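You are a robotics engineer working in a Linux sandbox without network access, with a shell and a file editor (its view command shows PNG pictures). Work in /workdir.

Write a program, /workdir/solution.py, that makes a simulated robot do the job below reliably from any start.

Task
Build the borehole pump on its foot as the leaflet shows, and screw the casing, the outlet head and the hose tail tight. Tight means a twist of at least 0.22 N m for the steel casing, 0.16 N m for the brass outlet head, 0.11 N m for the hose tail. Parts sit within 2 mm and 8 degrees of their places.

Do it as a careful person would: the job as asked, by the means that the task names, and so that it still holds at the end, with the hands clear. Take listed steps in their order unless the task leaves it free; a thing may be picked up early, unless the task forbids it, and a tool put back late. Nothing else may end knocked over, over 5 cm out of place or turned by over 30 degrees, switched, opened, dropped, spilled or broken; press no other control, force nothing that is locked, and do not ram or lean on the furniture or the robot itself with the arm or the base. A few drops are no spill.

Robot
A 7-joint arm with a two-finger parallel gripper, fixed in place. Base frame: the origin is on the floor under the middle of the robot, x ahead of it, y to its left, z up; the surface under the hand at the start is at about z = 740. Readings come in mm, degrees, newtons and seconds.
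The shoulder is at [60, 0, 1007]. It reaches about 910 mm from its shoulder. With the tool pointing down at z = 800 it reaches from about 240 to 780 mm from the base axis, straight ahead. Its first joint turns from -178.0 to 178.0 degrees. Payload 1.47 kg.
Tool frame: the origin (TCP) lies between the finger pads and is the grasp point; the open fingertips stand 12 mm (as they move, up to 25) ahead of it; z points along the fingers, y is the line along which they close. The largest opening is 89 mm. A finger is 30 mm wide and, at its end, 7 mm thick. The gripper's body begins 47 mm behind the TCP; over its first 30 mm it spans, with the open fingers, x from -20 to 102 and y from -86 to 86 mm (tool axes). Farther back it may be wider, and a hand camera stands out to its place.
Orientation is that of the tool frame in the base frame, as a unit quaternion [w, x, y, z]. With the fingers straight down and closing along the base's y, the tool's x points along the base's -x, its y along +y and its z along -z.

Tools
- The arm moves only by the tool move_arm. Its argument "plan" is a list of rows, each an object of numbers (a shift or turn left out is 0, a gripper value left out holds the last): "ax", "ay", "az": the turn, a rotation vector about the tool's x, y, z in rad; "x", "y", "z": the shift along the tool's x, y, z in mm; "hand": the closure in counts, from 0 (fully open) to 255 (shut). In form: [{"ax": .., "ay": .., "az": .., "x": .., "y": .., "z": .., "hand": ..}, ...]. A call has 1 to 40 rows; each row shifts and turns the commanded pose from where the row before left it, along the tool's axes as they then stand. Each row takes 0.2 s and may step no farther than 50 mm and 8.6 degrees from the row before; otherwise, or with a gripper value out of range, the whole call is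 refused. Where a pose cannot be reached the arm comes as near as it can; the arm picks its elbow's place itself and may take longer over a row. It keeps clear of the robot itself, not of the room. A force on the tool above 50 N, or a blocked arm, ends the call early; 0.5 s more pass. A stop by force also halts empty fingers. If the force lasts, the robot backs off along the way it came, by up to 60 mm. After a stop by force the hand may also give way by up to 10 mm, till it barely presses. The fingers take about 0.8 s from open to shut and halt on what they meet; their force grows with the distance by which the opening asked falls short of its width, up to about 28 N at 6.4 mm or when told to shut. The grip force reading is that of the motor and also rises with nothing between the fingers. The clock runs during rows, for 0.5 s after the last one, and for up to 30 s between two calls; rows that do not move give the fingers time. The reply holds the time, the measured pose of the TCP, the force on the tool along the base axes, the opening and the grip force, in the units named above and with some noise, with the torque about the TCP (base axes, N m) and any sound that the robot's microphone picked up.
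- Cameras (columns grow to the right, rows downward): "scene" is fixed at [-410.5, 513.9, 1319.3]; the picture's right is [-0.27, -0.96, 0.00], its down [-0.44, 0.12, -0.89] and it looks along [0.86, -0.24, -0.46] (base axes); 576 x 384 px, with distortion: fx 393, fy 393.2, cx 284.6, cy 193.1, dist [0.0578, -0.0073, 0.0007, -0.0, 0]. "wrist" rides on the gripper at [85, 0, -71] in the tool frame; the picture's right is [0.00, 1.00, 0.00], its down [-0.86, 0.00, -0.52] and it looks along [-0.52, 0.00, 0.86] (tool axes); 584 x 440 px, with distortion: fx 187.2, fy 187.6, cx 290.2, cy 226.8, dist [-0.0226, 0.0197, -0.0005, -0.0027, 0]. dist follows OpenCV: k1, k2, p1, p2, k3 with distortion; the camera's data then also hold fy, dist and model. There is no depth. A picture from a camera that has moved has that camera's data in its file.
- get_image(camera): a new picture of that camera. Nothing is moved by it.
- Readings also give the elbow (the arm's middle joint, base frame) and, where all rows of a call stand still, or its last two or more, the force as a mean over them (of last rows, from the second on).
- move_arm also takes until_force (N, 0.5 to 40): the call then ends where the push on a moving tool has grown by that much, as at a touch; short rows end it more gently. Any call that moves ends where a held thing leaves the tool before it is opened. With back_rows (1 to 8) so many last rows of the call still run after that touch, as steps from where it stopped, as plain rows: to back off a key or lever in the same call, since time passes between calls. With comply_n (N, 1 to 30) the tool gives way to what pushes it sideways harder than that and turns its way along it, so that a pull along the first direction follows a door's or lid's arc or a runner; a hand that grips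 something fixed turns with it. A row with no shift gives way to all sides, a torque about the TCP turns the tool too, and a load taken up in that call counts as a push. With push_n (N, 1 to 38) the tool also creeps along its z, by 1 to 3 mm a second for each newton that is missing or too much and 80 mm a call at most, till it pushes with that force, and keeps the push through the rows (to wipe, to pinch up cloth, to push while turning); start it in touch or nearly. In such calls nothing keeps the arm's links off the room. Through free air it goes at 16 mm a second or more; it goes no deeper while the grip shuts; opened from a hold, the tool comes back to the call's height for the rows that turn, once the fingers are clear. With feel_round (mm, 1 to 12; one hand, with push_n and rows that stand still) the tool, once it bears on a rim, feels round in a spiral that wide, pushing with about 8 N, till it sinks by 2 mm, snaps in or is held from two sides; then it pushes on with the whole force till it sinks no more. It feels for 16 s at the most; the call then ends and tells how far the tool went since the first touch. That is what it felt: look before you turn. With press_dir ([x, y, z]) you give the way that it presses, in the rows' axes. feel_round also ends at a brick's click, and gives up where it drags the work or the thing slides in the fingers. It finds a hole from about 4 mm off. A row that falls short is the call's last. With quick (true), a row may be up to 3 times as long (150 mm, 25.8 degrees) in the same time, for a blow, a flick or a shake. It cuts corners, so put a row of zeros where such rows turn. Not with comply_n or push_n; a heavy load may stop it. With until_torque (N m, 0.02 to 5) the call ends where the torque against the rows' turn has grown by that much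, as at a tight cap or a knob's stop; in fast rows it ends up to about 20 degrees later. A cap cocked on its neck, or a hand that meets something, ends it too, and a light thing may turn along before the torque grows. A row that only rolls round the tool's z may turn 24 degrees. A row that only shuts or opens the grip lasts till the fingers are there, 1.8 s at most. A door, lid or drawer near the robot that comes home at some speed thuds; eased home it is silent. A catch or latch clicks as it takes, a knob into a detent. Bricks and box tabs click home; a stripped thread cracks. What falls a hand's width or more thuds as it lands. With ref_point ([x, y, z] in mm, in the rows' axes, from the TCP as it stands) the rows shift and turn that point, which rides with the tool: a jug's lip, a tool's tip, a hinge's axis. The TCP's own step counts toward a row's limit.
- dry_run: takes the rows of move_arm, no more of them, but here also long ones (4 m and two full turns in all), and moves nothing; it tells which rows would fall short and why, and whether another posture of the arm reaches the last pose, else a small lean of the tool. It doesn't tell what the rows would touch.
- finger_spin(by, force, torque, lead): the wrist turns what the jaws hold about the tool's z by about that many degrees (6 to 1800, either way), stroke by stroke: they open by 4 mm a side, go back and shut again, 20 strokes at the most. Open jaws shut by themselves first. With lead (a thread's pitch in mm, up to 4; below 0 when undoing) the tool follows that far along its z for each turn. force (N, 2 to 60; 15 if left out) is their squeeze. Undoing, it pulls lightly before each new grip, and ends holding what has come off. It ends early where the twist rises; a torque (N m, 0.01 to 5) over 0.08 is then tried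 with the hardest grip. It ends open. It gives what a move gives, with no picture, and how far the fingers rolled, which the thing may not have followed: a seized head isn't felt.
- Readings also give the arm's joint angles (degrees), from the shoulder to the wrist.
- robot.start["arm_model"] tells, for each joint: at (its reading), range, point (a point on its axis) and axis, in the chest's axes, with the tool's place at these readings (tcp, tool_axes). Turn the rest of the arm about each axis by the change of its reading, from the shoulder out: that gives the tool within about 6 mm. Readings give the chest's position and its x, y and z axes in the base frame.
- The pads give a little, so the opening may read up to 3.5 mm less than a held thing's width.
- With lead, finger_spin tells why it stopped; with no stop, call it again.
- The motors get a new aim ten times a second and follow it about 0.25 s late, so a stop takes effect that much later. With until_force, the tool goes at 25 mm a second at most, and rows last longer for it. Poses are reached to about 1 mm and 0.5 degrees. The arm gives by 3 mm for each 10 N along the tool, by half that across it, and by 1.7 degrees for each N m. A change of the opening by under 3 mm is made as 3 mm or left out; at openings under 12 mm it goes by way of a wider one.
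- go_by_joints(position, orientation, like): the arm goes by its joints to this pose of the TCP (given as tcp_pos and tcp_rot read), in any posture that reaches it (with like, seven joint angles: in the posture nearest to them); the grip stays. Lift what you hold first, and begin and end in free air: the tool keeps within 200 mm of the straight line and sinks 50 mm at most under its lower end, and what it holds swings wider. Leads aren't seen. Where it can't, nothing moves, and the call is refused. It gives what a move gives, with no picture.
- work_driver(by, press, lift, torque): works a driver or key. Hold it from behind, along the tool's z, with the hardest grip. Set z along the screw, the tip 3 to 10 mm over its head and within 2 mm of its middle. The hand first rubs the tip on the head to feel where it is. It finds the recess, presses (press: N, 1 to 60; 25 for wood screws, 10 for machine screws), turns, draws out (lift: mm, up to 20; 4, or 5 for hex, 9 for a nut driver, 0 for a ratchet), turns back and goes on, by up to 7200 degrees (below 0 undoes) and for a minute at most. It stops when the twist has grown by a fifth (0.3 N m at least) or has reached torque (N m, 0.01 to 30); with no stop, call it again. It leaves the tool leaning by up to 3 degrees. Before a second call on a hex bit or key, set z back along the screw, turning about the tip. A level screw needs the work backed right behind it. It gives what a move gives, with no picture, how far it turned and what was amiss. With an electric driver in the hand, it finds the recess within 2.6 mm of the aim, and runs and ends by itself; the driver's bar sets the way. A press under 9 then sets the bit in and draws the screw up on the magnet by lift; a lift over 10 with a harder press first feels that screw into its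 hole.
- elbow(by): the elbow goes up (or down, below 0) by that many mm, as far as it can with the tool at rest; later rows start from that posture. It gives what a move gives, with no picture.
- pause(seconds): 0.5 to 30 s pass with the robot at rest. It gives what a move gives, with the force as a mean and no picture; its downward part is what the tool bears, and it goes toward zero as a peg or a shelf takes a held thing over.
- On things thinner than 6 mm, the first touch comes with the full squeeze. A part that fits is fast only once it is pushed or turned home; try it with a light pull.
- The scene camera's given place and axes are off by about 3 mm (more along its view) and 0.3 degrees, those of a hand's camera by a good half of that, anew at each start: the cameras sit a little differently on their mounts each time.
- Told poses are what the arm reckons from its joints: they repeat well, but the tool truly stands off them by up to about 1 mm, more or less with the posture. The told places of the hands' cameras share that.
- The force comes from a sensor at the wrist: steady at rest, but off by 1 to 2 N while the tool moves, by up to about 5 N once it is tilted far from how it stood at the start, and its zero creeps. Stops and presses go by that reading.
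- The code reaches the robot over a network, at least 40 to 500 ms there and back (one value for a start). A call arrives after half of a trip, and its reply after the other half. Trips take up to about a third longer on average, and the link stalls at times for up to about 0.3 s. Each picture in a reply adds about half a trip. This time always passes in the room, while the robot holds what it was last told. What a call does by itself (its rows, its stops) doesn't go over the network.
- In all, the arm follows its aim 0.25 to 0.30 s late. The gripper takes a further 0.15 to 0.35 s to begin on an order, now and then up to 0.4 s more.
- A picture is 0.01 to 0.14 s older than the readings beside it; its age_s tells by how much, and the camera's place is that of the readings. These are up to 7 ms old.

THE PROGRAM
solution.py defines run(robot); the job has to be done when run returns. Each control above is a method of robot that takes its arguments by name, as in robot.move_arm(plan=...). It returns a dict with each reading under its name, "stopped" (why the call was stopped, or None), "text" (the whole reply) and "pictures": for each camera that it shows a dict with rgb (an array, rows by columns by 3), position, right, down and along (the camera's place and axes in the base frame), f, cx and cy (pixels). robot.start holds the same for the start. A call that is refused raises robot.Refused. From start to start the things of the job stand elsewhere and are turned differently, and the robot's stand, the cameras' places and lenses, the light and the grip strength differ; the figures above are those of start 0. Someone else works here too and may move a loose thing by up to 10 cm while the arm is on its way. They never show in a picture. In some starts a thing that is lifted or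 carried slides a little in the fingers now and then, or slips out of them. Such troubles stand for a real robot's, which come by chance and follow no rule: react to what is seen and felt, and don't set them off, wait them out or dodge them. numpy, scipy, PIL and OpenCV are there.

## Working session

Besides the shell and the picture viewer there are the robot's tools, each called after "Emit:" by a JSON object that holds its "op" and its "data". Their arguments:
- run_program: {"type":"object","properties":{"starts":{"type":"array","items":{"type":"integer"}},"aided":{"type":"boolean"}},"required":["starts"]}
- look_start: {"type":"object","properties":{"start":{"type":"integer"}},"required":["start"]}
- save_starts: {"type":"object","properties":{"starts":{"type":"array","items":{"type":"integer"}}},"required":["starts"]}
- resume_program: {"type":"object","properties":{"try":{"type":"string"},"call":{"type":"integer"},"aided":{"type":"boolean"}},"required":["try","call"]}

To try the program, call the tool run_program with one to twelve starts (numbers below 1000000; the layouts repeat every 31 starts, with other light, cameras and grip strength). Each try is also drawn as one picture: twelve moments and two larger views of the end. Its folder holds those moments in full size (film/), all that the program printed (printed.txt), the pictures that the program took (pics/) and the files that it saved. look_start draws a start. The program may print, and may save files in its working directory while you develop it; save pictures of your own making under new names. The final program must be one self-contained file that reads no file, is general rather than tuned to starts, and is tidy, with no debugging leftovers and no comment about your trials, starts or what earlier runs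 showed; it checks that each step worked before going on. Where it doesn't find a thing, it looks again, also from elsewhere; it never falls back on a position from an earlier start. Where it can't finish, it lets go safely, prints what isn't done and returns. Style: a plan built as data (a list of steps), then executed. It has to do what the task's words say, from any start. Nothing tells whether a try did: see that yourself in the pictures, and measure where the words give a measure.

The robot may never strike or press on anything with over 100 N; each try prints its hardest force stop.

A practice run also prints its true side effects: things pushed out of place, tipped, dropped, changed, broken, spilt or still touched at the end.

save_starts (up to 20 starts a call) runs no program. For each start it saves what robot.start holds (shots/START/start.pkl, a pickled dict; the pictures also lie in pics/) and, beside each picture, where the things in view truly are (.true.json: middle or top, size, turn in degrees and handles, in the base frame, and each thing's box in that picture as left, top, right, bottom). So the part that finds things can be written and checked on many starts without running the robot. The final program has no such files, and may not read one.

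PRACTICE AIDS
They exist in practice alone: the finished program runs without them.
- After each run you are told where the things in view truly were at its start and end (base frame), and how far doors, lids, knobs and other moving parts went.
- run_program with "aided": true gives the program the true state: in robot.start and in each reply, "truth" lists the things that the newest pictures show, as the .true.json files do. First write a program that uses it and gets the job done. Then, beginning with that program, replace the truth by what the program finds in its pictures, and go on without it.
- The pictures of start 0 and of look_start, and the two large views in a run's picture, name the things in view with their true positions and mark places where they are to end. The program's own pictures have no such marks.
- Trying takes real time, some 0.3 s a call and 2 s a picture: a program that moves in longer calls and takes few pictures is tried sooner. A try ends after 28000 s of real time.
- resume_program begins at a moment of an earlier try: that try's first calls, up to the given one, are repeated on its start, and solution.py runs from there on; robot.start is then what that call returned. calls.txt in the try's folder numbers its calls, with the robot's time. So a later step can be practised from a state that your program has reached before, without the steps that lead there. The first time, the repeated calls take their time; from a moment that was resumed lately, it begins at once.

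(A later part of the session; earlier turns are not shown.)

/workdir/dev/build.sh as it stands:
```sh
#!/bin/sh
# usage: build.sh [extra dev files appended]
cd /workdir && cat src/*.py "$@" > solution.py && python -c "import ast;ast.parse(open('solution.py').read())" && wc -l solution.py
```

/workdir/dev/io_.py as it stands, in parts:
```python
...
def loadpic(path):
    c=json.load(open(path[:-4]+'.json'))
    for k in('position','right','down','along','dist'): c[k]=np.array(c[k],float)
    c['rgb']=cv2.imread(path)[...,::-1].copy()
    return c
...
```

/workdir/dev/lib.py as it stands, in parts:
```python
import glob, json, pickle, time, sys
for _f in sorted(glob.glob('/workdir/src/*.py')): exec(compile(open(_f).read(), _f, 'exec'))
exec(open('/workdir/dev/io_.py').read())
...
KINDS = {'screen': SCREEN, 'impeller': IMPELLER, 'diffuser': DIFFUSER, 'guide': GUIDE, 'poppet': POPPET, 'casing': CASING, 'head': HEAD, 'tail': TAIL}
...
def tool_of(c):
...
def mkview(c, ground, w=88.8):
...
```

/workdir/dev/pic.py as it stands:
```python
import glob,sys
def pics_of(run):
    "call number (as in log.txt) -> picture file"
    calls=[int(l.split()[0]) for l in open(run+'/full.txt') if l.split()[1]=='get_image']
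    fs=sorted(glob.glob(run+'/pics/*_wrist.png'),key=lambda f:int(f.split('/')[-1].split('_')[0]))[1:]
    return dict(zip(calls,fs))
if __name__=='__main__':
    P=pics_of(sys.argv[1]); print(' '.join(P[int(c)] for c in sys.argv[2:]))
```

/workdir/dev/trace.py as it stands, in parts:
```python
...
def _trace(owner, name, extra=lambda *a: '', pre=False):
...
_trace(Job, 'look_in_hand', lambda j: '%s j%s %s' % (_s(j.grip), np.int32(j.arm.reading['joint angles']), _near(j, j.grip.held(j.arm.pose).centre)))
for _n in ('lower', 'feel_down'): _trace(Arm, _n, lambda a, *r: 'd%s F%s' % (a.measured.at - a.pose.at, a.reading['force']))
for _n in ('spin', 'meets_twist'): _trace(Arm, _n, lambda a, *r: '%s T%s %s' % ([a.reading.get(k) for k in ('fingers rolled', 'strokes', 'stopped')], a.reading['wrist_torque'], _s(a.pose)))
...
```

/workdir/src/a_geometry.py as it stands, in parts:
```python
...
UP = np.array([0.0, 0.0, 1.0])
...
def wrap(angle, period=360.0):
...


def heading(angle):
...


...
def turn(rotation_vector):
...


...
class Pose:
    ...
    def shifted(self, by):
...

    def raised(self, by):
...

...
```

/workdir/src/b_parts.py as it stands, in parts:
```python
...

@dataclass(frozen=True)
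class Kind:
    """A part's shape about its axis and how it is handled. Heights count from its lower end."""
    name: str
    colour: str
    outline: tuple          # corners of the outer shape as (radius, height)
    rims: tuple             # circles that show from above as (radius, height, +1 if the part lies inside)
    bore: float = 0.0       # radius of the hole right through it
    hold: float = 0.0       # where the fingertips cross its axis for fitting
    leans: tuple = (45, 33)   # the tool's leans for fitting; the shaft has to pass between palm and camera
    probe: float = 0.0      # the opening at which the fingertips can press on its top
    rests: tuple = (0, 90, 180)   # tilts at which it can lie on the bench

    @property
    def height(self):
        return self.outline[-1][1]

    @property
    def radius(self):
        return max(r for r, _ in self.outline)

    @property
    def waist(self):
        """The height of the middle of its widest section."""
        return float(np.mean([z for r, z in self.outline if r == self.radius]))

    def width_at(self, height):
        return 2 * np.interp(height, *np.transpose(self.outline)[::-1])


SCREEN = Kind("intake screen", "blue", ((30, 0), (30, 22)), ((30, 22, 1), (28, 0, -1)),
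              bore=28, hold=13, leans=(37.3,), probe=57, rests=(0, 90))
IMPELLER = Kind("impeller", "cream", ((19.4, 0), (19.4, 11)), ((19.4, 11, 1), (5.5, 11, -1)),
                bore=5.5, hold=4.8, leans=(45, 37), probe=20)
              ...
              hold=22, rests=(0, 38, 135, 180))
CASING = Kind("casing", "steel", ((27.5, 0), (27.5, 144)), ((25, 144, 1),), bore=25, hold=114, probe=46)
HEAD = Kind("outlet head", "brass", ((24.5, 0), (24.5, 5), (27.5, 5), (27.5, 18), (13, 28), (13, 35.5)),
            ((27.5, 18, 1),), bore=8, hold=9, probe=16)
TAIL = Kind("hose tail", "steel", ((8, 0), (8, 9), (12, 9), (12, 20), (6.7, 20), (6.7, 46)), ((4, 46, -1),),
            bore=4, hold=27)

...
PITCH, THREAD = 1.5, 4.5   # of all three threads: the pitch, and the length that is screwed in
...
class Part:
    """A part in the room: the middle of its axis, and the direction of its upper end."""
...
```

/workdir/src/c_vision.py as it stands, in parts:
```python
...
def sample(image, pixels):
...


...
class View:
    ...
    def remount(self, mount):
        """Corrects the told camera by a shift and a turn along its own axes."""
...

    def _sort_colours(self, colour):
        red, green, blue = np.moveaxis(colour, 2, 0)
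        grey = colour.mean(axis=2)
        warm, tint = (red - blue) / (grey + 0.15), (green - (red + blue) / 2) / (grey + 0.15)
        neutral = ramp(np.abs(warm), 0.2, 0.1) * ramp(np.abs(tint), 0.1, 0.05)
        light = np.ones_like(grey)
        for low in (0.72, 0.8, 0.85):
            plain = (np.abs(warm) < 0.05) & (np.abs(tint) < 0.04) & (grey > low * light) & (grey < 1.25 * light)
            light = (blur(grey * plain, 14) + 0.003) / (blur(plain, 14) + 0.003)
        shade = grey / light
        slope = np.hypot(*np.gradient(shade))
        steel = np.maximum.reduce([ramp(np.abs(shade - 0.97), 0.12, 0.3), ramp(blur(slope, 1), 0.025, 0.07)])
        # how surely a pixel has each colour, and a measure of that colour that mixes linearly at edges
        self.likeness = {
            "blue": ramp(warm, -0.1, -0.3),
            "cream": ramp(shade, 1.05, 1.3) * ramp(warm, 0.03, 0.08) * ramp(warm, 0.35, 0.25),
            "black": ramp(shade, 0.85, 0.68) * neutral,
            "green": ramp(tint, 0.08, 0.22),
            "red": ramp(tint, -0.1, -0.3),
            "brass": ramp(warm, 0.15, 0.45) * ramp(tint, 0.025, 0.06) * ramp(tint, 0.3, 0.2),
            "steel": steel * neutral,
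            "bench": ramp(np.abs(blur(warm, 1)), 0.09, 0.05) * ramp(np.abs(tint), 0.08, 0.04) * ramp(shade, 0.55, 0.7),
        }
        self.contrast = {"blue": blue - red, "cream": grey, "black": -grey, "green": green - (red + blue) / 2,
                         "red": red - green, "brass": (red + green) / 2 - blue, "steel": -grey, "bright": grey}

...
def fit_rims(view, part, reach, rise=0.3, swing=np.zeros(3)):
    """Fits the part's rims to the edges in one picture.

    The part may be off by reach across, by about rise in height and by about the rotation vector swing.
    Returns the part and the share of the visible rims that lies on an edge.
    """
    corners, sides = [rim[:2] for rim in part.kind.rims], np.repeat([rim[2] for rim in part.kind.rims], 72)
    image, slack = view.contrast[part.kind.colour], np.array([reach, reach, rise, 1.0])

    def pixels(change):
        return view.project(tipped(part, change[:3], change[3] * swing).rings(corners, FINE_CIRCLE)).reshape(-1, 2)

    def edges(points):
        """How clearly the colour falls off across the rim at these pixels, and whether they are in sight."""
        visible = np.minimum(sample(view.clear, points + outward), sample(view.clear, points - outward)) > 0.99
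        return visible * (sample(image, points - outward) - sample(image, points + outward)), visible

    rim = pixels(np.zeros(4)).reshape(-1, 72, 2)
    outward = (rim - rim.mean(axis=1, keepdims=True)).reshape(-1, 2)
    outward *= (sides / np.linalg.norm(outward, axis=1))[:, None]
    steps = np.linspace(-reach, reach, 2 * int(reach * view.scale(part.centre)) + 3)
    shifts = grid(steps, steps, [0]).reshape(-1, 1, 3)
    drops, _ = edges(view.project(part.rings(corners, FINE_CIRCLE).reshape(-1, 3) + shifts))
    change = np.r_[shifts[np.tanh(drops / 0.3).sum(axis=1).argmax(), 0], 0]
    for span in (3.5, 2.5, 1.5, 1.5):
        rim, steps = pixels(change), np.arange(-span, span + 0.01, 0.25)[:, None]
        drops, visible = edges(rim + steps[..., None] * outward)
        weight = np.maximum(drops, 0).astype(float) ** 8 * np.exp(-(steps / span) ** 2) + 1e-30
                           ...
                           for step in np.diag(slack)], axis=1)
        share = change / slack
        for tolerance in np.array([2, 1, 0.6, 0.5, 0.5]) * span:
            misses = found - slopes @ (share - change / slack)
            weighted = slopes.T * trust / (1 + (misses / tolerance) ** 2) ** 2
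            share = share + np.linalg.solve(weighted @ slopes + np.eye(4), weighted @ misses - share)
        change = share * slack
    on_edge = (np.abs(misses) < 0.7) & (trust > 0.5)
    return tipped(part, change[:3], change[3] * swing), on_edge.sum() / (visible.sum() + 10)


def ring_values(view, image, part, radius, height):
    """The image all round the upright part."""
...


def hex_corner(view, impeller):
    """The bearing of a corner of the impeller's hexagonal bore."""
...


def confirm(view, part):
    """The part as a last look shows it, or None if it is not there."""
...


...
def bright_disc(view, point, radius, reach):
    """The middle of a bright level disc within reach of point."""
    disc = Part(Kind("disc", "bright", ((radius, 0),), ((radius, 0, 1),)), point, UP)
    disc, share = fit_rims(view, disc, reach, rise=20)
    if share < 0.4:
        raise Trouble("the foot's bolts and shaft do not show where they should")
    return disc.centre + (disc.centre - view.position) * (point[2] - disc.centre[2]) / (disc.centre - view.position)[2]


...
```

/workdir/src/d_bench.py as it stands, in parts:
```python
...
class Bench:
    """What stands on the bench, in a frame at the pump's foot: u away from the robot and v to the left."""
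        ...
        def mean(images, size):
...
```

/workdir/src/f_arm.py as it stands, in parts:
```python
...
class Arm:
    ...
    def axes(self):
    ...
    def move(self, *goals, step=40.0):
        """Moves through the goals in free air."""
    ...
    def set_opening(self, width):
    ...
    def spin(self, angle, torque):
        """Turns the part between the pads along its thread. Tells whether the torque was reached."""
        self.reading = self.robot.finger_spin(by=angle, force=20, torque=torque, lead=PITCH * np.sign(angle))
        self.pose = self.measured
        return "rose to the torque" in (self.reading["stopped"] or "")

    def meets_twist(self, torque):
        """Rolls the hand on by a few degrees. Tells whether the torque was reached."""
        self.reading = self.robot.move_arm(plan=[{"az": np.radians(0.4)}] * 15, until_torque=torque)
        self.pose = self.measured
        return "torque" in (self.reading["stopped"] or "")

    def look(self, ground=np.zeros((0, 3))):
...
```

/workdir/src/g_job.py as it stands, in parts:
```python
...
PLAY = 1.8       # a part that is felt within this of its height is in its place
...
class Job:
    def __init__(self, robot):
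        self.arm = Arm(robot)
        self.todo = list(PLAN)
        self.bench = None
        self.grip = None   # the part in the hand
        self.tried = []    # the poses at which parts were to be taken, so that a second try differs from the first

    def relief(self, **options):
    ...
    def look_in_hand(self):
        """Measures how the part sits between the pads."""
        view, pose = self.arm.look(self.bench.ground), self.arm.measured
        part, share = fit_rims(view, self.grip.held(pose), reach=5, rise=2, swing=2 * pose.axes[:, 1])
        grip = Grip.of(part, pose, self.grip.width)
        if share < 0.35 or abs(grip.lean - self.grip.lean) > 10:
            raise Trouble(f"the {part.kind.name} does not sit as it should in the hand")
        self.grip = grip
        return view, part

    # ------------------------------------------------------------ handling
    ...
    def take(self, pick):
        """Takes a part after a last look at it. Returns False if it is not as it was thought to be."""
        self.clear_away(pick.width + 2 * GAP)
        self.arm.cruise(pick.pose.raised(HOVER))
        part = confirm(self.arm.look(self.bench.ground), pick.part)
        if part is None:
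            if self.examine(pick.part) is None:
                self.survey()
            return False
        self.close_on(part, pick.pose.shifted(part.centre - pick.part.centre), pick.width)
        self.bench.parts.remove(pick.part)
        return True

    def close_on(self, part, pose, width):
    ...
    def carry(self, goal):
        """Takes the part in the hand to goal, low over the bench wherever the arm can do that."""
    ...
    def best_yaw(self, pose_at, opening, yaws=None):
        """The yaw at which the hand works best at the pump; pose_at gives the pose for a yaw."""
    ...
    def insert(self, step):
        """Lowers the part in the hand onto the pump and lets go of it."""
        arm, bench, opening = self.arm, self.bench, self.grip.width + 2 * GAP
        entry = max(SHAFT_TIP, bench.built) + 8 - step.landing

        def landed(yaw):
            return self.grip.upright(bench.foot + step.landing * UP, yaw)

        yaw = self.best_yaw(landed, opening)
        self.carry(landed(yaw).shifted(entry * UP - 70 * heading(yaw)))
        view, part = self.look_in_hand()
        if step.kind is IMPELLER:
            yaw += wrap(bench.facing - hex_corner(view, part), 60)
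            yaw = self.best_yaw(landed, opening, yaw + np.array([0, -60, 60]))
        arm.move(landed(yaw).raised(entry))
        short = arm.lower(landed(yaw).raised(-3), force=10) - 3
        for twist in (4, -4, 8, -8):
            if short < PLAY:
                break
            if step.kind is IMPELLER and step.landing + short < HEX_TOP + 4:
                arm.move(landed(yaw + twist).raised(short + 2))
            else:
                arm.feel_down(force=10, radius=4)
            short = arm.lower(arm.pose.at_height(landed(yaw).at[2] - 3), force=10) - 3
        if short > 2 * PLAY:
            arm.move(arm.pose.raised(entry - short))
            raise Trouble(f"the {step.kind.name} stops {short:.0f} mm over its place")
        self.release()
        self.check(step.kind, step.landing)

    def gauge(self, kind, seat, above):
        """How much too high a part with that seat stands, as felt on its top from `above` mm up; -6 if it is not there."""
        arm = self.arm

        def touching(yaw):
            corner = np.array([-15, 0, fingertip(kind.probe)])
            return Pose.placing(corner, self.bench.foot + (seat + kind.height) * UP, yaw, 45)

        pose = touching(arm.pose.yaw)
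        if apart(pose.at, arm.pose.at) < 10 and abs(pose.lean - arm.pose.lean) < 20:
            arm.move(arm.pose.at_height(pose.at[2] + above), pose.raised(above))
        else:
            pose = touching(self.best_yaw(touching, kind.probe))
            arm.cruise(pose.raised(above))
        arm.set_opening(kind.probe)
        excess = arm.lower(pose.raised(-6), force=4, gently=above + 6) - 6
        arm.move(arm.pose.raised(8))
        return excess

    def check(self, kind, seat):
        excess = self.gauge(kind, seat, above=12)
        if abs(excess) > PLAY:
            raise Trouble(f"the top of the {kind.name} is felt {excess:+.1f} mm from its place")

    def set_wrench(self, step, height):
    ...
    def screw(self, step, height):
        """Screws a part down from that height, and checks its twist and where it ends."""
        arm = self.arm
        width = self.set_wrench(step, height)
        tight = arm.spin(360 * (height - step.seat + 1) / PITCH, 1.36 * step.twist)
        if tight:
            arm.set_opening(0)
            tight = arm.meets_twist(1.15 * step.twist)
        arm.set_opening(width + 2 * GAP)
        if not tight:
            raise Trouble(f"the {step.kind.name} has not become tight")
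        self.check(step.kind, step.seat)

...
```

View /workdir/tmp/a.png

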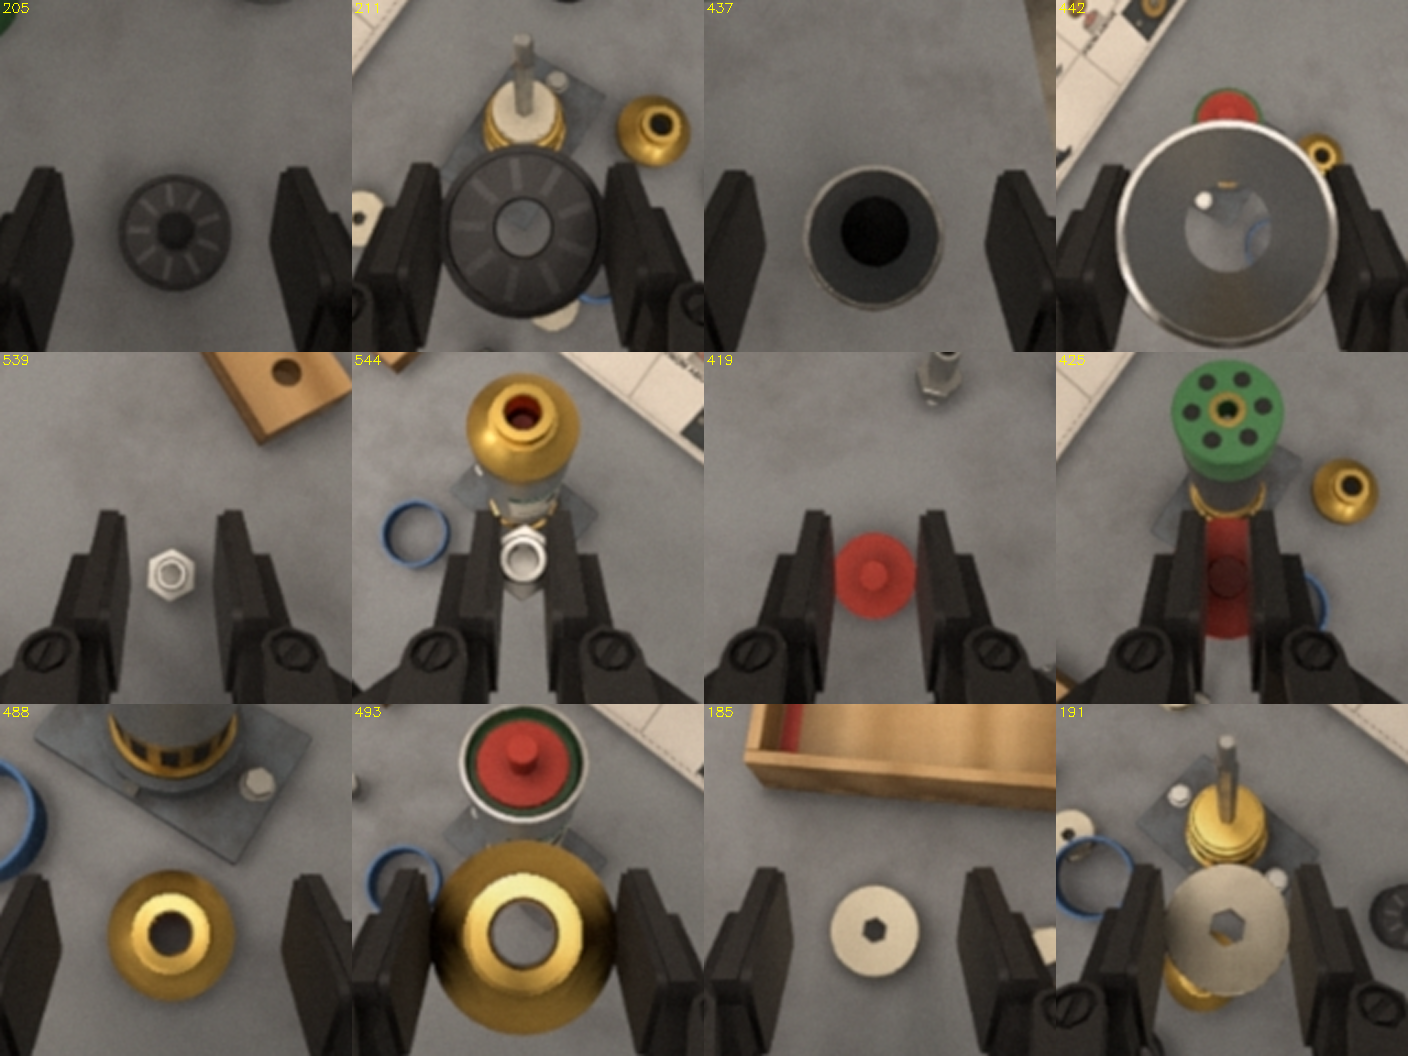

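```bash
cd /workdir
python - <<'EOF'
p='src/b_parts.py'; s=open(p).read()
s=s.replace("# circles that show from above as (radius, height, +1 if the part lies inside)","# circles that show from above, the surest first: (radius, height, the side its colour is on)")
s=s.replace("probe=57","probe=52")
s=s.replace("((25, 144, 1),), bore=25","((25, 144, INSIDE), (25, 0, EITHER)),\n              bore=25")
s=s.replace("((4, 46, -1),),\n            bore=4","\n            ((4.2, 46, INSIDE), (6.4, 46, OUTSIDE), (11.4, 20, OUTSIDE)), bore=4").replace("(6.7, 46)), \n","(6.7, 46)),\n")
import re
head,rest=s.split('SCREEN = Kind',1); body,rest=rest.split('@dataclass',1)
body=body.replace(", 1)",", INSIDE)").replace(", -1)",", OUTSIDE)")
s=head+'INSIDE, EITHER, OUTSIDE = 1, 0, -1\nSCREEN = Kind'+body+'@dataclass'+rest
open(p,'w').write(s)
p='src/c_vision.py'; s=open(p).read()
s=s.replace('''        return visible * (sample(image, points - outward) - sample(image, points + outward)), visible
''','''        drop = visible * (sample(image, points - outward) - sample(image, points + outward))
        return np.where(sides == EITHER, np.abs(drop), sides * drop), visible
''')
s=s.replace("outward *= (sides / np.linalg.norm(outward, axis=1))[:, None]","outward /= np.linalg.norm(outward, axis=1, keepdims=True)")
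s=s.replace("on_edge.sum() / (visible.sum() + 10)","on_edge[:72].sum() / (visible[:72].sum() + 5)")
s=s.replace("the share of the visible rims that lies on an edge","the share of its surest rim that lies on an edge")
s=s.replace("((radius, 0, 1),))","((radius, 0, INSIDE),))")
open(p,'w').write(s)
p='src/f_arm.py'; s=open(p).read()
old=s[s.index('        self.reading = self.robot.finger_spin'):s.index('    def meets_twist')]
s=s.replace(old,'''        for _ in range(3):
            self.reading = self.robot.finger_spin(by=angle, force=20, torque=torque, lead=PITCH)
            self.pose = self.measured
            angle -= self.reading.get("fingers rolled", angle)
            if self.reading["stopped"] or angle < 10:
                break
        return "rose to the torque" in (self.reading["stopped"] or "")

''').replace("Turns the part between the pads along its thread.","Screws the part between the pads in.")
open(p,'w').write(s)
p='src/g_job.py'; s=open(p).read()
s=s.replace("corner = np.array([-15, 0,","corner = np.array([-14, 0,")
s=s.replace('''        arm.move(arm.pose.raised(8))
        return excess
''','''        arm.move(arm.pose.raised(8))
        if kind is SCREEN and excess < PLAY:   # its top is flush with the foot's shoulder, so it has to be seen too
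            arm.set_opening(89)
            view = arm.look(self.bench.ground)
            screen = Part(kind, self.bench.foot + (seat + kind.height / 2) * UP, UP)
            return excess if ring_values(view, view.likeness["blue"], screen, 29, 22).mean() > 0.25 else -6
        return excess
''')
s=s.replace("360 * (height - step.seat + 1) / PITCH","360 * (height - step.seat + 1.5) / PITCH")
open(p,'w').write(s)
EOF
sed -n '/^INSIDE/,/^@data/p' src/b_parts.py
cat > tmp/r1.py <<'EOF'
# re-fit rims on logged pictures: python tmp/r1.py RUN
exec(open('dev/lib.py').read()); import re; from dev.pic import pics_of
np.set_printoptions(precision=1)
def looks(run):
    P=pics_of(run); b=pickle.load(open(sorted(glob.glob(run+'/bench*.pkl'))[0],'rb')); B=Bench(b['foot'],b['facing'])
    op={}; w=88
    for l in open(run+'/full.txt'):
        m=re.search(r'opening: ([\d.]+)',l); w=float(m[1]) if m else w; op[int(l.split()[0])]=w
    for l in open(run+'/log.txt'):
        m=re.match(r'(\d+)\s+rims (\w+)\[(.*?)\] t(\d+)/(-?\d+) moved \[(.*?)\] share ([\d.]+)',l)
        if m:
            c=int(m[1]); v=mkview(loadpic(P[c]),B.ground,min(op[c],89)).remount(b['mount'])
            yield c,v,Part(KINDS[m[2]],np.array(m[3].split(),float),turn(int(m[4])*heading(int(m[5])+90))@UP),np.array(m[6].split(),float),float(m[7])
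if __name__=='__main__':
  for c,v,p,mv,sh in looks(sys.argv[1]):
    hand=p.centre[2]>880
    q,s=fit_rims(v,p,5,2,2*v.axes[0]) if hand else fit_rims(v,p,6)
    print(c,p.kind.name[-8:],'hand' if hand else 'bench',q.centre-p.centre,'%.2f t%.1f'%(s,q.tilt),'was',mv,'hex %.1f'%hex_corner(v,q) if p.kind is IMPELLER else '')
EOF
PYTHONPATH=. python tmp/r1.py runs/027_start0
```

```text
INSIDE, EITHER, OUTSIDE = 1, 0, -1
SCREEN = Kind("intake screen", "blue", ((30, 0), (30, 22)), ((30, 22, INSIDE), (28, 0, OUTSIDE)),
              bore=28, hold=13, leans=(37.3,), probe=52, rests=(0, 90))
IMPELLER = Kind("impeller", "cream", ((19.4, 0), (19.4, 11)), ((19.4, 11, INSIDE), (5.5, 11, OUTSIDE)),
                bore=5.5, hold=4.8, leans=(45, 37), probe=20)
DIFFUSER = Kind("diffuser", "black", ((24.5, 0), (24.5, 19), (21.7, 22)), ((24.5, 19, INSIDE), (7.3, 22, OUTSIDE)),
                bore=7.3, hold=7, leans=(45, 37), probe=22)
GUIDE = Kind("shaft guide", "green", ((24.5, 0), (24.5, 30)), ((24.5, 29, INSIDE),), bore=4.5, hold=12, probe=22)
POPPET = Kind("poppet", "red", ((3.5, 0), (3.5, 13), (20, 13), (20, 16.5), (6.2, 17), (6.2, 30)), ((20, 16, INSIDE),),
              hold=22, rests=(0, 38, 135, 180))
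CASING = Kind("casing", "steel", ((27.5, 0), (27.5, 144)), ((25, 144, INSIDE), (25, 0, EITHER)),
              bore=25, hold=114, probe=46)
HEAD = Kind("outlet head", "brass", ((24.5, 0), (24.5, 5), (27.5, 5), (27.5, 18), (13, 28), (13, 35.5)),
            ((27.5, 18, INSIDE),), bore=8, hold=9, probe=16)
TAIL = Kind("hose tail", "steel", ((8, 0), (8, 9), (12, 9), (12, 20), (6.7, 20), (6.7, 46)),
            ((4.2, 46, INSIDE), (6.4, 46, OUTSIDE), (11.4, 20, OUTSIDE)), bore=4, hold=27)


@dataclass(frozen=True)Traceback (most recent call last):
  File "/workdir/tmp/r1.py", line 2, in <module>
    exec(open('dev/lib.py').read()); import re; from dev.pic import pics_of
    ~~~~^^^^^^^^^^^^^^^^^^^^^^^^^^^
  File "<string>", line 2, in <module>
  File "/workdir/src/a_geometry.py", line 8, in <module>
    import cv2
ModuleNotFoundError: No module named 'cv2'
```

```bash
cd /workdir && sed -i "s/from dev.pic import pics_of/sys.path.append('dev'); from pic import pics_of/" tmp/r1.py && python tmp/r1.py runs/027_start0
```

```text
70 e screen bench [-0.1  0.9 -0. ] 0.94 t0.0 was [-0.   0.9 -0. ] 
75 e screen hand [ 1.9 -0.5 -2.5] 0.90 t1.1 was [ 1.9 -0.5 -2.5] 
150 impeller bench [ 0.3 -0.2 -0.1] 0.94 t0.0 was [ 0.4 -0.2 -0.1] hex 9.4
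155 impeller hand [ 0.7 -0.1 -1.4] 0.58 t0.4 was [ 0.7 -0.1 -1.2] hex 15.6
168 diffuser bench [-1.3 -0.1 -0.2] 0.94 t0.0 was [-1.4 -0.1 -0.2] 
173 diffuser hand [ 0.7 -0.4 -0.9] 0.88 t1.3 was [ 0.6 -0.4 -0.9] 
185 impeller bench [ 0.8 -0.7 -0.2] 0.94 t0.0 was [ 0.8 -0.7 -0.2] hex 12.0
190 impeller hand [ 0.6  0.3 -1.8] 0.55 t0.4 was [ 0.6  0.3 -1.8] hex 6.0
203 diffuser bench [-0.6 -0.  -0.2] 0.94 t0.0 was [-0.5  0.  -0.2] 
208 diffuser hand [ 0.8 -0.1 -1.5] 0.72 t0.9 was [ 0.8 -0.1 -1.5] 
220 impeller bench [ 0.3 -0.1 -0.1] 0.94 t0.0 was [ 0.3 -0.  -0.1] hex 29.6
225 impeller hand [ 0.7  0.7 -1.9] 0.61 t0.1 was [ 0.7  0.7 -1.8] hex 16.7
238 diffuser bench [-1.4 -0.4 -0.2] 0.94 t0.0 was [-1.4 -0.4 -0.2] 
243 diffuser hand [-0.1 -0.3 -1.7] 0.77 t0.8 was [-0.1 -0.3 -1.7] 
255 impeller bench [ 0.   0.9 -0.1] 0.94 t0.0 was [ 0.   0.9 -0.1] hex -27.5
260 impeller hand [ 0.4 -0.4 -0.9] 0.61 t0.2 was [ 0.4 -0.3 -0.9] hex -15.2
272 diffuser bench [-1.3  0.3 -0.2] 0.94 t0.0 was [-1.3  0.3 -0.2] 
277 diffuser hand [ 0.9 -0.2 -0.9] 0.70 t0.8 was [ 0.9 -0.2 -1. ] 
289 impeller bench [ 1.3 -0.8 -0.1] 0.70 t0.0 was [ 1.3 -0.8 -0.1] hex -7.1
315 impeller bench [-0.2  0.3 -0.1] 0.94 t0.0 was [-0.2  0.3 -0.1] hex 27.2
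320 impeller hand [ 0.5 -0.4 -1.4] 0.57 t0.4 was [ 0.5 -0.5 -1.4] hex -16.7
332 diffuser bench [ 0.2  1.5 -0.2] 0.94 t0.0 was [ 0.2  1.5 -0.2] 
337 diffuser hand [ 0.6  0.1 -2.9] 0.70 t1.9 was [ 0.7  0.1 -2.9] 
350 ft guide bench [-0.4  0.1 -0.2] 0.94 t0.0 was [-0.5  0.1 -0.2] 
355 ft guide hand [-0.5  0.3 -1.5] 0.86 t0.0 was [-0.5  0.3 -1.6] 
367 poppet bench [-0.4  0.3 -0.1] 0.83 t0.0 was [-0.3  0.2 -0.1] 
372 poppet hand [-0.3  0.7 -0.8] 0.74 t0.0 was [-0.3  0.7 -0.8] 
384 casing bench [-1.3  1.7 -0.2] 0.68 t0.0 was [-1.5  1.8 -0.1] 
389 casing hand [ 1.3 -0.9 -1.9] 0.80 t0.3 was [ 1.3 -0.7 -1.9] 
432 let head bench [ 0.  -0.1 -0.2] 0.94 t0.0 was [ 0.  -0.2 -0.2] 
437 let head hand [ 0.4  0.1 -1. ] 0.90 t0.0 was [ 0.4  0.  -0.9] 
480 ose tail bench [ 0.6  0.3 -0.1] 0.94 t0.0 was [-4.  -4.4 -0. ] 
485 ose tail hand [ 0.7  3.8 -0.8] 0.71 t0.5 was [ 0.1  1.5 -0.3] 
```

```bash
cd /workdir && python - <<'EOF'
p='src/c_vision.py'; s=open(p).read()
s=s.replace('''        self.contrast = {"blue": blue - red, "cream": grey, "black": -grey, "green": green - (red + blue) / 2,
                         "red": red - green, "brass": (red + green) / 2 - blue, "steel": -grey, "bright": grey}''',
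'''        self.contrast = {"blue": blue - red, "cream": grey + 2.5 * np.minimum(red - blue, 0.3), "black": -grey,
                         "green": green - (red + blue) / 2, "red": red - green, "brass": (red + green) / 2 - blue,
                         "steel": -grey, "bright": grey}''')
open(p,'w').write(s)
p='src/g_job.py'; s=open(p).read()
s=s.replace('''        self.grip = None   # the part in the hand
''','''        self.grip = None   # the part in the hand
        self.corner = 0.0  # for an impeller in the hand: where a corner of its bore points, against the hand's yaw
''')
s=s.replace('''        part = confirm(self.arm.look(self.bench.ground), pick.part)
''','''        view = self.arm.look(self.bench.ground)
        part = confirm(view, pick.part)
''')
s=s.replace('''        self.close_on(part, pick.pose.shifted''','''        if part.kind is IMPELLER:
            self.corner = hex_corner(view, part) - pick.pose.yaw
        self.close_on(part, pick.pose.shifted''')
s=s.replace('''        self.grip = grip
        return view, part
''','''        self.grip = grip
''')
s=s.replace('''        yaw = self.best_yaw(landed, opening)
        self.carry(landed(yaw).shifted(entry * UP - 70 * heading(yaw)))
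        view, part = self.look_in_hand()
        if step.kind is IMPELLER:
            yaw += wrap(bench.facing - hex_corner(view, part), 60)
            yaw = self.best_yaw(landed, opening, yaw + np.array([0, -60, 60]))
''','''        keyed = bench.facing - self.corner + np.arange(0, 360, 60) if step.kind is IMPELLER else None
        yaw = self.best_yaw(landed, opening, keyed)
        self.carry(landed(yaw).shifted(entry * UP - 70 * heading(yaw)))
        self.look_in_hand()
''')
open(p,'w').write(s)
p='dev/trace.py'; s=open(p).read()
s=s.replace("""for _n in ('lower', 'feel_down'): _trace(Arm, _n,""","""for _n in ('lower', 'feel_down'): _trace(Arm, _n,""")
open(p,'w').write(s)
EOF
python tmp/r1.py runs/027_start0 | grep "impeller hand"; dev/build.sh dev/trace.py
```

```text
155 impeller hand [ 0.6 -0.2 -1.1] 0.63 t0.0 was [ 0.7 -0.1 -1.2] hex 15.5
190 impeller hand [ 0.7  0.3 -2. ] 0.65 t0.3 was [ 0.6  0.3 -1.8] hex 6.0
225 impeller hand [ 0.7  0.6 -1.5] 0.63 t0.1 was [ 0.7  0.7 -1.8] hex 16.7
260 impeller hand [ 0.5 -0.3 -1.2] 0.69 t0.2 was [ 0.4 -0.3 -0.9] hex -15.2
320 impeller hand [ 0.4 -0.4 -1.6] 0.68 t0.0 was [ 0.5 -0.5 -1.4] hex -16.8
1527 solution.py
```

Emit:
{"op": "run_program", "data": {"starts": [1,2,6,8,15,18], "aided": true}}

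```text
start 1: the program ran to its end; ended at 962 s after 474 calls; force stops 0; side effects: bp head is still touched; picture: runs/028_start1/film.png
truly, at the start (base frame, mm): blue intake screen middle [615.0, -20.0, 751.0], turned -179.0 degrees; cream impeller middle [632.0, 167.0, 746.0], turned 70.0 degrees; black diffuser middle [357.0, -69.0, 751.0], turned -123.0 degrees; cream impeller middle [383.0, 164.0, 746.0], turned 19.0 degrees; black diffuser middle [486.0, -127.0, 751.0], turned 7.0 degrees; cream impeller middle [456.0, 206.0, 746.0], turned 48.0 degrees; black diffuser middle [490.0, -208.0, 751.0], turned -136.0 degrees; cream impeller middle [638.0, 246.0, 746.0], turned 98.0 degrees; black diffuser middle [372.0, -262.0, 751.0], turned -165.0 degrees; cream impeller middle [375.0, 31.0, 746.0], turned -138.0 degrees; black diffuser middle [348.0, -158.0, 751.0], turned -70.0 degrees; green shaft guide middle [583.0, -229.0, 755.0], turned 51.0 degrees; red poppet middle [366.0, 238.0, 755.0], turned -14.0 degrees; steel casing middle [560.0, -327.0, 812.0], turned 4.0 degrees; brass outlet head middle [590.0, -105.0, 758.0], turned 65.0 degrees; hose tail middle [589.0, 375.0, 763.0], turned -6.0 degrees
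truly, at the end (base frame, mm): blue intake screen middle [520.0, 40.0, 779.0], turned 118.0 degrees; red poppet middle [521.0, 40.0, 931.0], turned -57.0 degrees; steel casing middle [520.0, 40.0, 864.0], turned 54.0 degrees; brass outlet head middle [663.0, -73.0, 841.0], turned 137.0 degrees; hose tail middle [589.0, 375.0, 763.0], turned -6.0 degrees; leaflet middle [784.0, 40.0, 873.0], turned -90.0 degrees; small drilled block middle [560.0, 285.0, 751.0], turned -90.0 degrees
Trouble with the outlet head: stopped in row 7: the held thing left the tool; the commanded pose is now the measured one
Trouble with the outlet head: the top of the outlet head is felt -9.0 mm from its place
Trouble with the outlet head: there is no way for the outlet head
Trouble with the outlet head: there is no way for the outlet head
Trouble with the outlet head: there is no way for the outlet head
Trouble with the outlet head: there is no way for the outlet head
Stopped: the outlet head could not be fitted. Not fitted: outlet head, hose tail.
The hand could not be cleared: there is no way for the outlet head
calls 474 real 856 s

start 2: the program ran to its end; ended at 837 s after 457 calls; force stops 0; side effects: bp bearing is still touched; picture: runs/028_start2/film.png
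truly, at the start (base frame, mm): blue intake screen middle [546.0, 527.0, 751.0], turned -72.0 degrees; cream impeller middle [438.0, 661.0, 746.0], turned -52.0 degrees; black diffuser middle [637.0, 463.0, 751.0], turned 160.0 degrees; cream impeller middle [428.0, 328.0, 746.0], turned -72.0 degrees; black diffuser middle [693.0, 139.0, 751.0], turned -98.0 degrees; cream impeller middle [280.0, 482.0, 746.0], turned -51.0 degrees; black diffuser middle [543.0, 168.0, 751.0], turned 75.0 degrees; cream impeller middle [366.0, 394.0, 746.0], turned -93.0 degrees; black diffuser middle [781.0, 336.0, 751.0], turned 57.0 degrees; cream impeller middle [461.0, 264.0, 746.0], turned 44.0 degrees; black diffuser middle [894.0, 249.0, 751.0], turned 89.0 degrees; green shaft guide middle [658.0, 318.0, 755.0], turned -176.0 degrees; red poppet middle [224.0, 539.0, 755.0], turned -131.0 degrees; steel casing middle [589.0, 253.0, 812.0], turned -105.0 degrees; brass outlet head middle [796.0, 182.0, 758.0], turned 142.0 degrees; hose tail middle [502.0, 335.0, 763.0], turned -139.0 degrees
truly, at the end (base frame, mm): blue intake screen middle [552.0, 396.0, 779.0], turned -111.0 degrees; cream impeller middle [552.0, 396.0, 889.0], turned -105.0 degrees; black diffuser middle [552.0, 396.0, 872.0], turned 140.0 degrees; black diffuser middle [552.0, 396.0, 834.0], turned -122.0 degrees; black diffuser middle [552.0, 396.0, 815.0], turned 49.0 degrees; black diffuser middle [552.0, 396.0, 853.0], turned 61.0 degrees; black diffuser middle [552.0, 396.0, 891.0], turned 161.0 degrees; green shaft guide middle [658.0, 319.0, 876.0], turned -176.0 degrees; red poppet middle [224.0, 539.0, 755.0], turned -131.0 degrees; steel casing middle [587.0, 253.0, 812.0], turned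 -106.0 degrees; brass outlet head middle [403.0, 368.0, 758.0], turned -175.0 degrees; hose tail middle [502.0, 335.0, 763.0], turned -139.0 degrees; leaflet middle [738.0, 582.0, 873.0], turned -45.0 degrees; small drilled block middle [407.0, 598.0, 751.0], turned -45.0 degrees
Trouble with the impeller: stopped in row 6: the held thing left the tool; the commanded pose is now the measured one
Trouble with the impeller: stopped in row 14: the held thing left the tool; the commanded pose is now the measured one
Trouble with the shaft guide: there is no way for the shaft guide
Trouble with the shaft guide: there is no way for the shaft guide
Trouble with the shaft guide: there is no way for the shaft guide
Trouble with the shaft guide: there is no way for the shaft guide
Trouble with the shaft guide: there is no way for the shaft guide
Trouble with the shaft guide: there is no way for the shaft guide
Stopped: the shaft guide could not be fitted. Not fitted: shaft guide, poppet, casing, outlet head, hose tail.
The hand could not be cleared: there is no way for the shaft guide
calls 457 real 506 s

start 6: the program ran to its end; ended at 641 s after 331 calls; force stops 0; side effects: bp casing is still touched; picture: runs/028_start6/film.png
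truly, at the start (base frame, mm): blue intake screen middle [616.0, 421.0, 751.0], turned 35.0 degrees; cream impeller middle [351.0, 405.0, 746.0], turned 86.0 degrees; black diffuser middle [731.0, 11.0, 751.0], turned -18.0 degrees; cream impeller middle [449.0, 603.0, 746.0], turned 59.0 degrees; black diffuser middle [585.0, 71.0, 751.0], turned -28.0 degrees; cream impeller middle [286.0, 363.0, 746.0], turned 14.0 degrees; black diffuser middle [668.0, 147.0, 751.0], turned -154.0 degrees; cream impeller middle [531.0, 591.0, 746.0], turned 28.0 degrees; black diffuser middle [580.0, 202.0, 751.0], turned -96.0 degrees; cream impeller middle [494.0, 148.0, 746.0], turned -114.0 degrees; black diffuser middle [424.0, 236.0, 751.0], turned 144.0 degrees; green shaft guide middle [762.0, 236.0, 755.0], turned -90.0 degrees; red poppet middle [485.0, 280.0, 755.0], turned -125.0 degrees; steel casing middle [690.0, 324.0, 812.0], turned -74.0 degrees; brass outlet head middle [828.0, 130.0, 758.0], turned -139.0 degrees; hose tail middle [547.0, 393.0, 763.0], turned -129.0 degrees
truly, at the end (base frame, mm): blue intake screen middle [586.0, 290.0, 779.0], turned 27.0 degrees; black diffuser middle [587.0, 290.0, 891.0], turned 11.0 degrees; black diffuser middle [587.0, 290.0, 815.0], turned -7.0 degrees; black diffuser middle [587.0, 290.0, 872.0], turned -138.0 degrees; black diffuser middle [587.0, 290.0, 834.0], turned -89.0 degrees; black diffuser middle [587.0, 289.0, 853.0], turned 139.0 degrees; green shaft guide middle [587.0, 290.0, 914.0], turned -89.0 degrees; red poppet middle [587.0, 290.0, 931.0], turned -130.0 degrees; steel casing middle [690.0, 324.0, 932.0], turned -74.0 degrees; brass outlet head middle [828.0, 130.0, 758.0], turned -139.0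 degrees; hose tail middle [547.0, 393.0, 763.0], turned -129.0 degrees; leaflet middle [773.0, 476.0, 873.0], turned -45.0 degrees; small drilled block middle [442.0, 491.0, 751.0], turned -45.0 degrees
Trouble with the casing: there is no way for the casing
Trouble with the casing: there is no way for the casing
Trouble with the casing: there is no way for the casing
Trouble with the casing: there is no way for the casing
Trouble with the casing: there is no way for the casing
Trouble with the casing: there is no way for the casing
Stopped: the casing could not be fitted. Not fitted: casing, outlet head, hose tail.
The hand could not be cleared: there is no way for the casing
calls 331 real 412 s

start 8: the program ran to its end; ended at 773 s after 347 calls; force stops 0; side effects: none; picture: runs/028_start8/film.png
truly, at the start (base frame, mm): blue intake screen middle [497.0, 522.0, 751.0], turned 81.0 degrees; cream impeller middle [339.0, 453.0, 746.0], turned 12.0 degrees; black diffuser middle [479.0, 212.0, 751.0], turned -59.0 degrees; cream impeller middle [457.0, 696.0, 746.0], turned 152.0 degrees; black diffuser middle [630.0, 434.0, 751.0], turned -23.0 degrees; cream impeller middle [261.0, 499.0, 746.0], turned -38.0 degrees; black diffuser middle [635.0, 319.0, 751.0], turned 2.0 degrees; cream impeller middle [504.0, 627.0, 746.0], turned 127.0 degrees; black diffuser middle [712.0, 378.0, 751.0], turned -57.0 degrees; cream impeller middle [432.0, 329.0, 746.0], turned -43.0 degrees; black diffuser middle [760.0, 124.0, 751.0], turned 65.0 degrees; green shaft guide middle [532.0, 283.0, 755.0], turned -7.0 degrees; red poppet middle [407.0, 480.0, 755.0], turned 52.0 degrees; steel casing middle [814.0, 283.0, 812.0], turned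 -97.0 degrees; brass outlet head middle [635.0, 164.0, 758.0], turned -35.0 degrees; hose tail middle [450.0, 424.0, 763.0], turned -21.0 degrees
truly, at the end (base frame, mm): blue intake screen middle [552.0, 396.0, 779.0], turned 139.0 degrees; cream impeller middle [339.0, 453.0, 746.0], turned 12.0 degrees; black diffuser middle [479.0, 212.0, 751.0], turned -59.0 degrees; cream impeller middle [457.0, 696.0, 746.0], turned 152.0 degrees; black diffuser middle [630.0, 434.0, 751.0], turned -23.0 degrees; cream impeller middle [261.0, 499.0, 746.0], turned -38.0 degrees; black diffuser middle [635.0, 319.0, 751.0], turned 2.0 degrees; cream impeller middle [504.0, 627.0, 746.0], turned 127.0 degrees; black diffuser middle [712.0, 378.0, 751.0], turned -57.0 degrees; cream impeller middle [432.0, 329.0, 746.0], turned -43.0 degrees; black diffuser middle [760.0, 124.0, 751.0], turned 65.0 degrees; green shaft guide middle [460.0, 284.0, 755.0], turned -7.0 degrees; red poppet middle [407.0, 480.0, 755.0], turned 52.0 degrees; steel casing middle [814.0, 283.0, 812.0], turned -97.0 degrees; brass outlet head middle [635.0, 164.0, 758.0], turned -35.0 degrees; hose tail middle [450.0, 424.0, 763.0], turned -21.0 degrees
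Trouble with the intake screen: the top of the intake screen is felt +2.1 mm from its place
Trouble with the intake screen: the top of the intake screen is felt +2.4 mm from its place
Trouble with the intake screen: the top of the intake screen is felt +2.2 mm from its place
Trouble with the intake screen: the top of the intake screen is felt +2.2 mm from its place
Trouble with the intake screen: the top of the intake screen is felt +2.3 mm from its place
Trouble with the intake screen: the top of the intake screen is felt +2.1 mm from its place
Stopped: the intake screen could not be fitted. Not fitted: intake screen, impeller, diffuser, impeller, diffuser, impeller, diffuser, impeller, diffuser, impeller, diffuser, shaft guide, poppet, casing, outlet head, hose tail.
calls 347 real 389 s

start 15: the program ran to its end; ended at 2667 s after 1582 calls; force stops 0; side effects: none; picture: runs/028_start15/film.png
truly, at the start (base frame, mm): blue intake screen middle [311.0, 688.0, 751.0], turned -62.0 degrees; cream impeller middle [189.0, 480.0, 746.0], turned 135.0 degrees; black diffuser middle [380.0, 215.0, 751.0], turned -158.0 degrees; cream impeller middle [212.0, 545.0, 746.0], turned -20.0 degrees; black diffuser middle [595.0, 297.0, 751.0], turned 146.0 degrees; cream impeller middle [343.0, 497.0, 746.0], turned 5.0 degrees; black diffuser middle [604.0, 171.0, 751.0], turned -93.0 degrees; cream impeller middle [287.0, 449.0, 746.0], turned -126.0 degrees; black diffuser middle [503.0, 142.0, 751.0], turned -112.0 degrees; cream impeller middle [425.0, 479.0, 746.0], turned -62.0 degrees; black diffuser middle [502.0, 436.0, 751.0], turned 31.0 degrees; green shaft guide middle [297.0, 285.0, 755.0], turned 101.0 degrees; red poppet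 middle [499.0, 345.0, 755.0], turned -124.0 degrees; steel casing middle [491.0, 263.0, 812.0], turned 163.0 degrees; brass outlet head middle [746.0, 199.0, 758.0], turned 166.0 degrees; hose tail middle [378.0, 334.0, 763.0], turned -119.0 degrees
truly, at the end (base frame, mm): blue intake screen middle [410.0, 396.0, 779.0], turned -73.0 degrees; black diffuser middle [410.0, 396.0, 853.0], turned -154.0 degrees; black diffuser middle [410.0, 396.0, 872.0], turned 135.0 degrees; black diffuser middle [410.0, 396.0, 834.0], turned -72.0 degrees; black diffuser middle [410.0, 396.0, 815.0], turned -101.0 degrees; cream impeller middle [425.0, 479.0, 746.0], turned -62.0 degrees; black diffuser middle [160.0, 533.0, 751.0], turned 116.0 degrees; green shaft guide middle [297.0, 285.0, 755.0], turned 101.0 degrees; red poppet middle [505.0, 160.0, 755.0], turned -137.0 degrees; steel casing middle [613.0, 253.0, 812.0], turned 170.0 degrees; brass outlet head middle [746.0, 199.0, 758.0], turned 166.0 degrees; hose tail middle [516.0, 289.0, 763.0], turned -82.0 degrees; leaflet middle [587.0, 562.0, 873.0], turned -43.0 degrees
Trouble with the impeller: the impeller could not be made ready
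Trouble with the impeller: the impeller could not be made ready
Trouble with the impeller: the impeller could not be made ready
Trouble with the impeller: the impeller could not be made ready
Trouble with the impeller: the impeller could not be made ready
Trouble with the impeller: the impeller could not be made ready
Stopped: the impeller could not be fitted. Not fitted: impeller, diffuser, shaft guide, poppet, casing, outlet head, hose tail.
calls 1582 real 1361 s

start 18: the program ran to its end; ended at 1272 s after 701 calls; force stops 0; side effects: none; picture: runs/028_start18/film.png
truly, at the start (base frame, mm): blue intake screen middle [400.0, 421.0, 751.0], turned -98.0 degrees; cream impeller middle [429.0, 131.0, 746.0], turned 74.0 degrees; black diffuser middle [614.0, 272.0, 751.0], turned -92.0 degrees; cream impeller middle [304.0, 335.0, 745.0], turned -64.0 degrees; black diffuser middle [486.0, 81.0, 751.0], turned 137.0 degrees; cream impeller middle [501.0, 332.0, 746.0], turned -106.0 degrees; black diffuser middle [838.0, 273.0, 751.0], turned -141.0 degrees; cream impeller middle [373.0, 535.0, 746.0], turned -39.0 degrees; black diffuser middle [822.0, 134.0, 751.0], turned -134.0 degrees; cream impeller middle [384.0, 200.0, 746.0], turned -129.0 degrees; black diffuser middle [565.0, -14.0, 751.0], turned -63.0 degrees; green shaft guide middle [645.0, 18.0, 755.0], turned -138.0 degrees; red poppet middle [224.0, 275.0, 755.0], turned 93.0 degrees; steel casing middle [697.0, 132.0, 812.0], turned -48.0 degrees; brass outlet head middle [610.0, 151.0, 758.0], turned -45.0 degrees; hose tail middle [332.0, 350.0, 751.0], turned 51.0 degrees
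truly, at the end (base frame, mm): blue intake screen middle [445.0, 290.0, 779.0], turned -162.0 degrees; black diffuser middle [446.0, 290.0, 872.0], turned -71.0 degrees; black diffuser middle [446.0, 290.0, 853.0], turned 163.0 degrees; cream impeller middle [445.0, 290.0, 889.0], turned -46.0 degrees; black diffuser middle [838.0, 273.0, 751.0], turned -141.0 degrees; black diffuser middle [446.0, 290.0, 834.0], turned -118.0 degrees; black diffuser middle [446.0, 290.0, 815.0], turned -25.0 degrees; green shaft guide middle [645.0, 18.0, 755.0], turned -138.0 degrees; red poppet middle [224.0, 275.0, 755.0], turned 93.0 degrees; steel casing middle [697.0, 132.0, 812.0], turned -48.0 degrees; brass outlet head middle [610.0, 151.0, 758.0], turned -45.0 degrees; hose tail middle [332.0, 350.0, 751.0], turned 51.0 degrees; leaflet middle [632.0, 476.0, 873.0], turned -45.0 degrees
Trouble with the diffuser: the fingers met something on their way down to the diffuser
Trouble with the diffuser: the fingers met something on their way down to the diffuser
Trouble with the diffuser: the fingers met something on their way down to the diffuser
Trouble with the diffuser: the fingers met something on their way down to the diffuser
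Trouble with the diffuser: the fingers met something on their way down to the diffuser
Trouble with the diffuser: the fingers met something on their way down to the diffuser
Stopped: the diffuser could not be fitted. Not fitted: diffuser, shaft guide, poppet, casing, outlet head, hose tail.
calls 701 real 676 s
```

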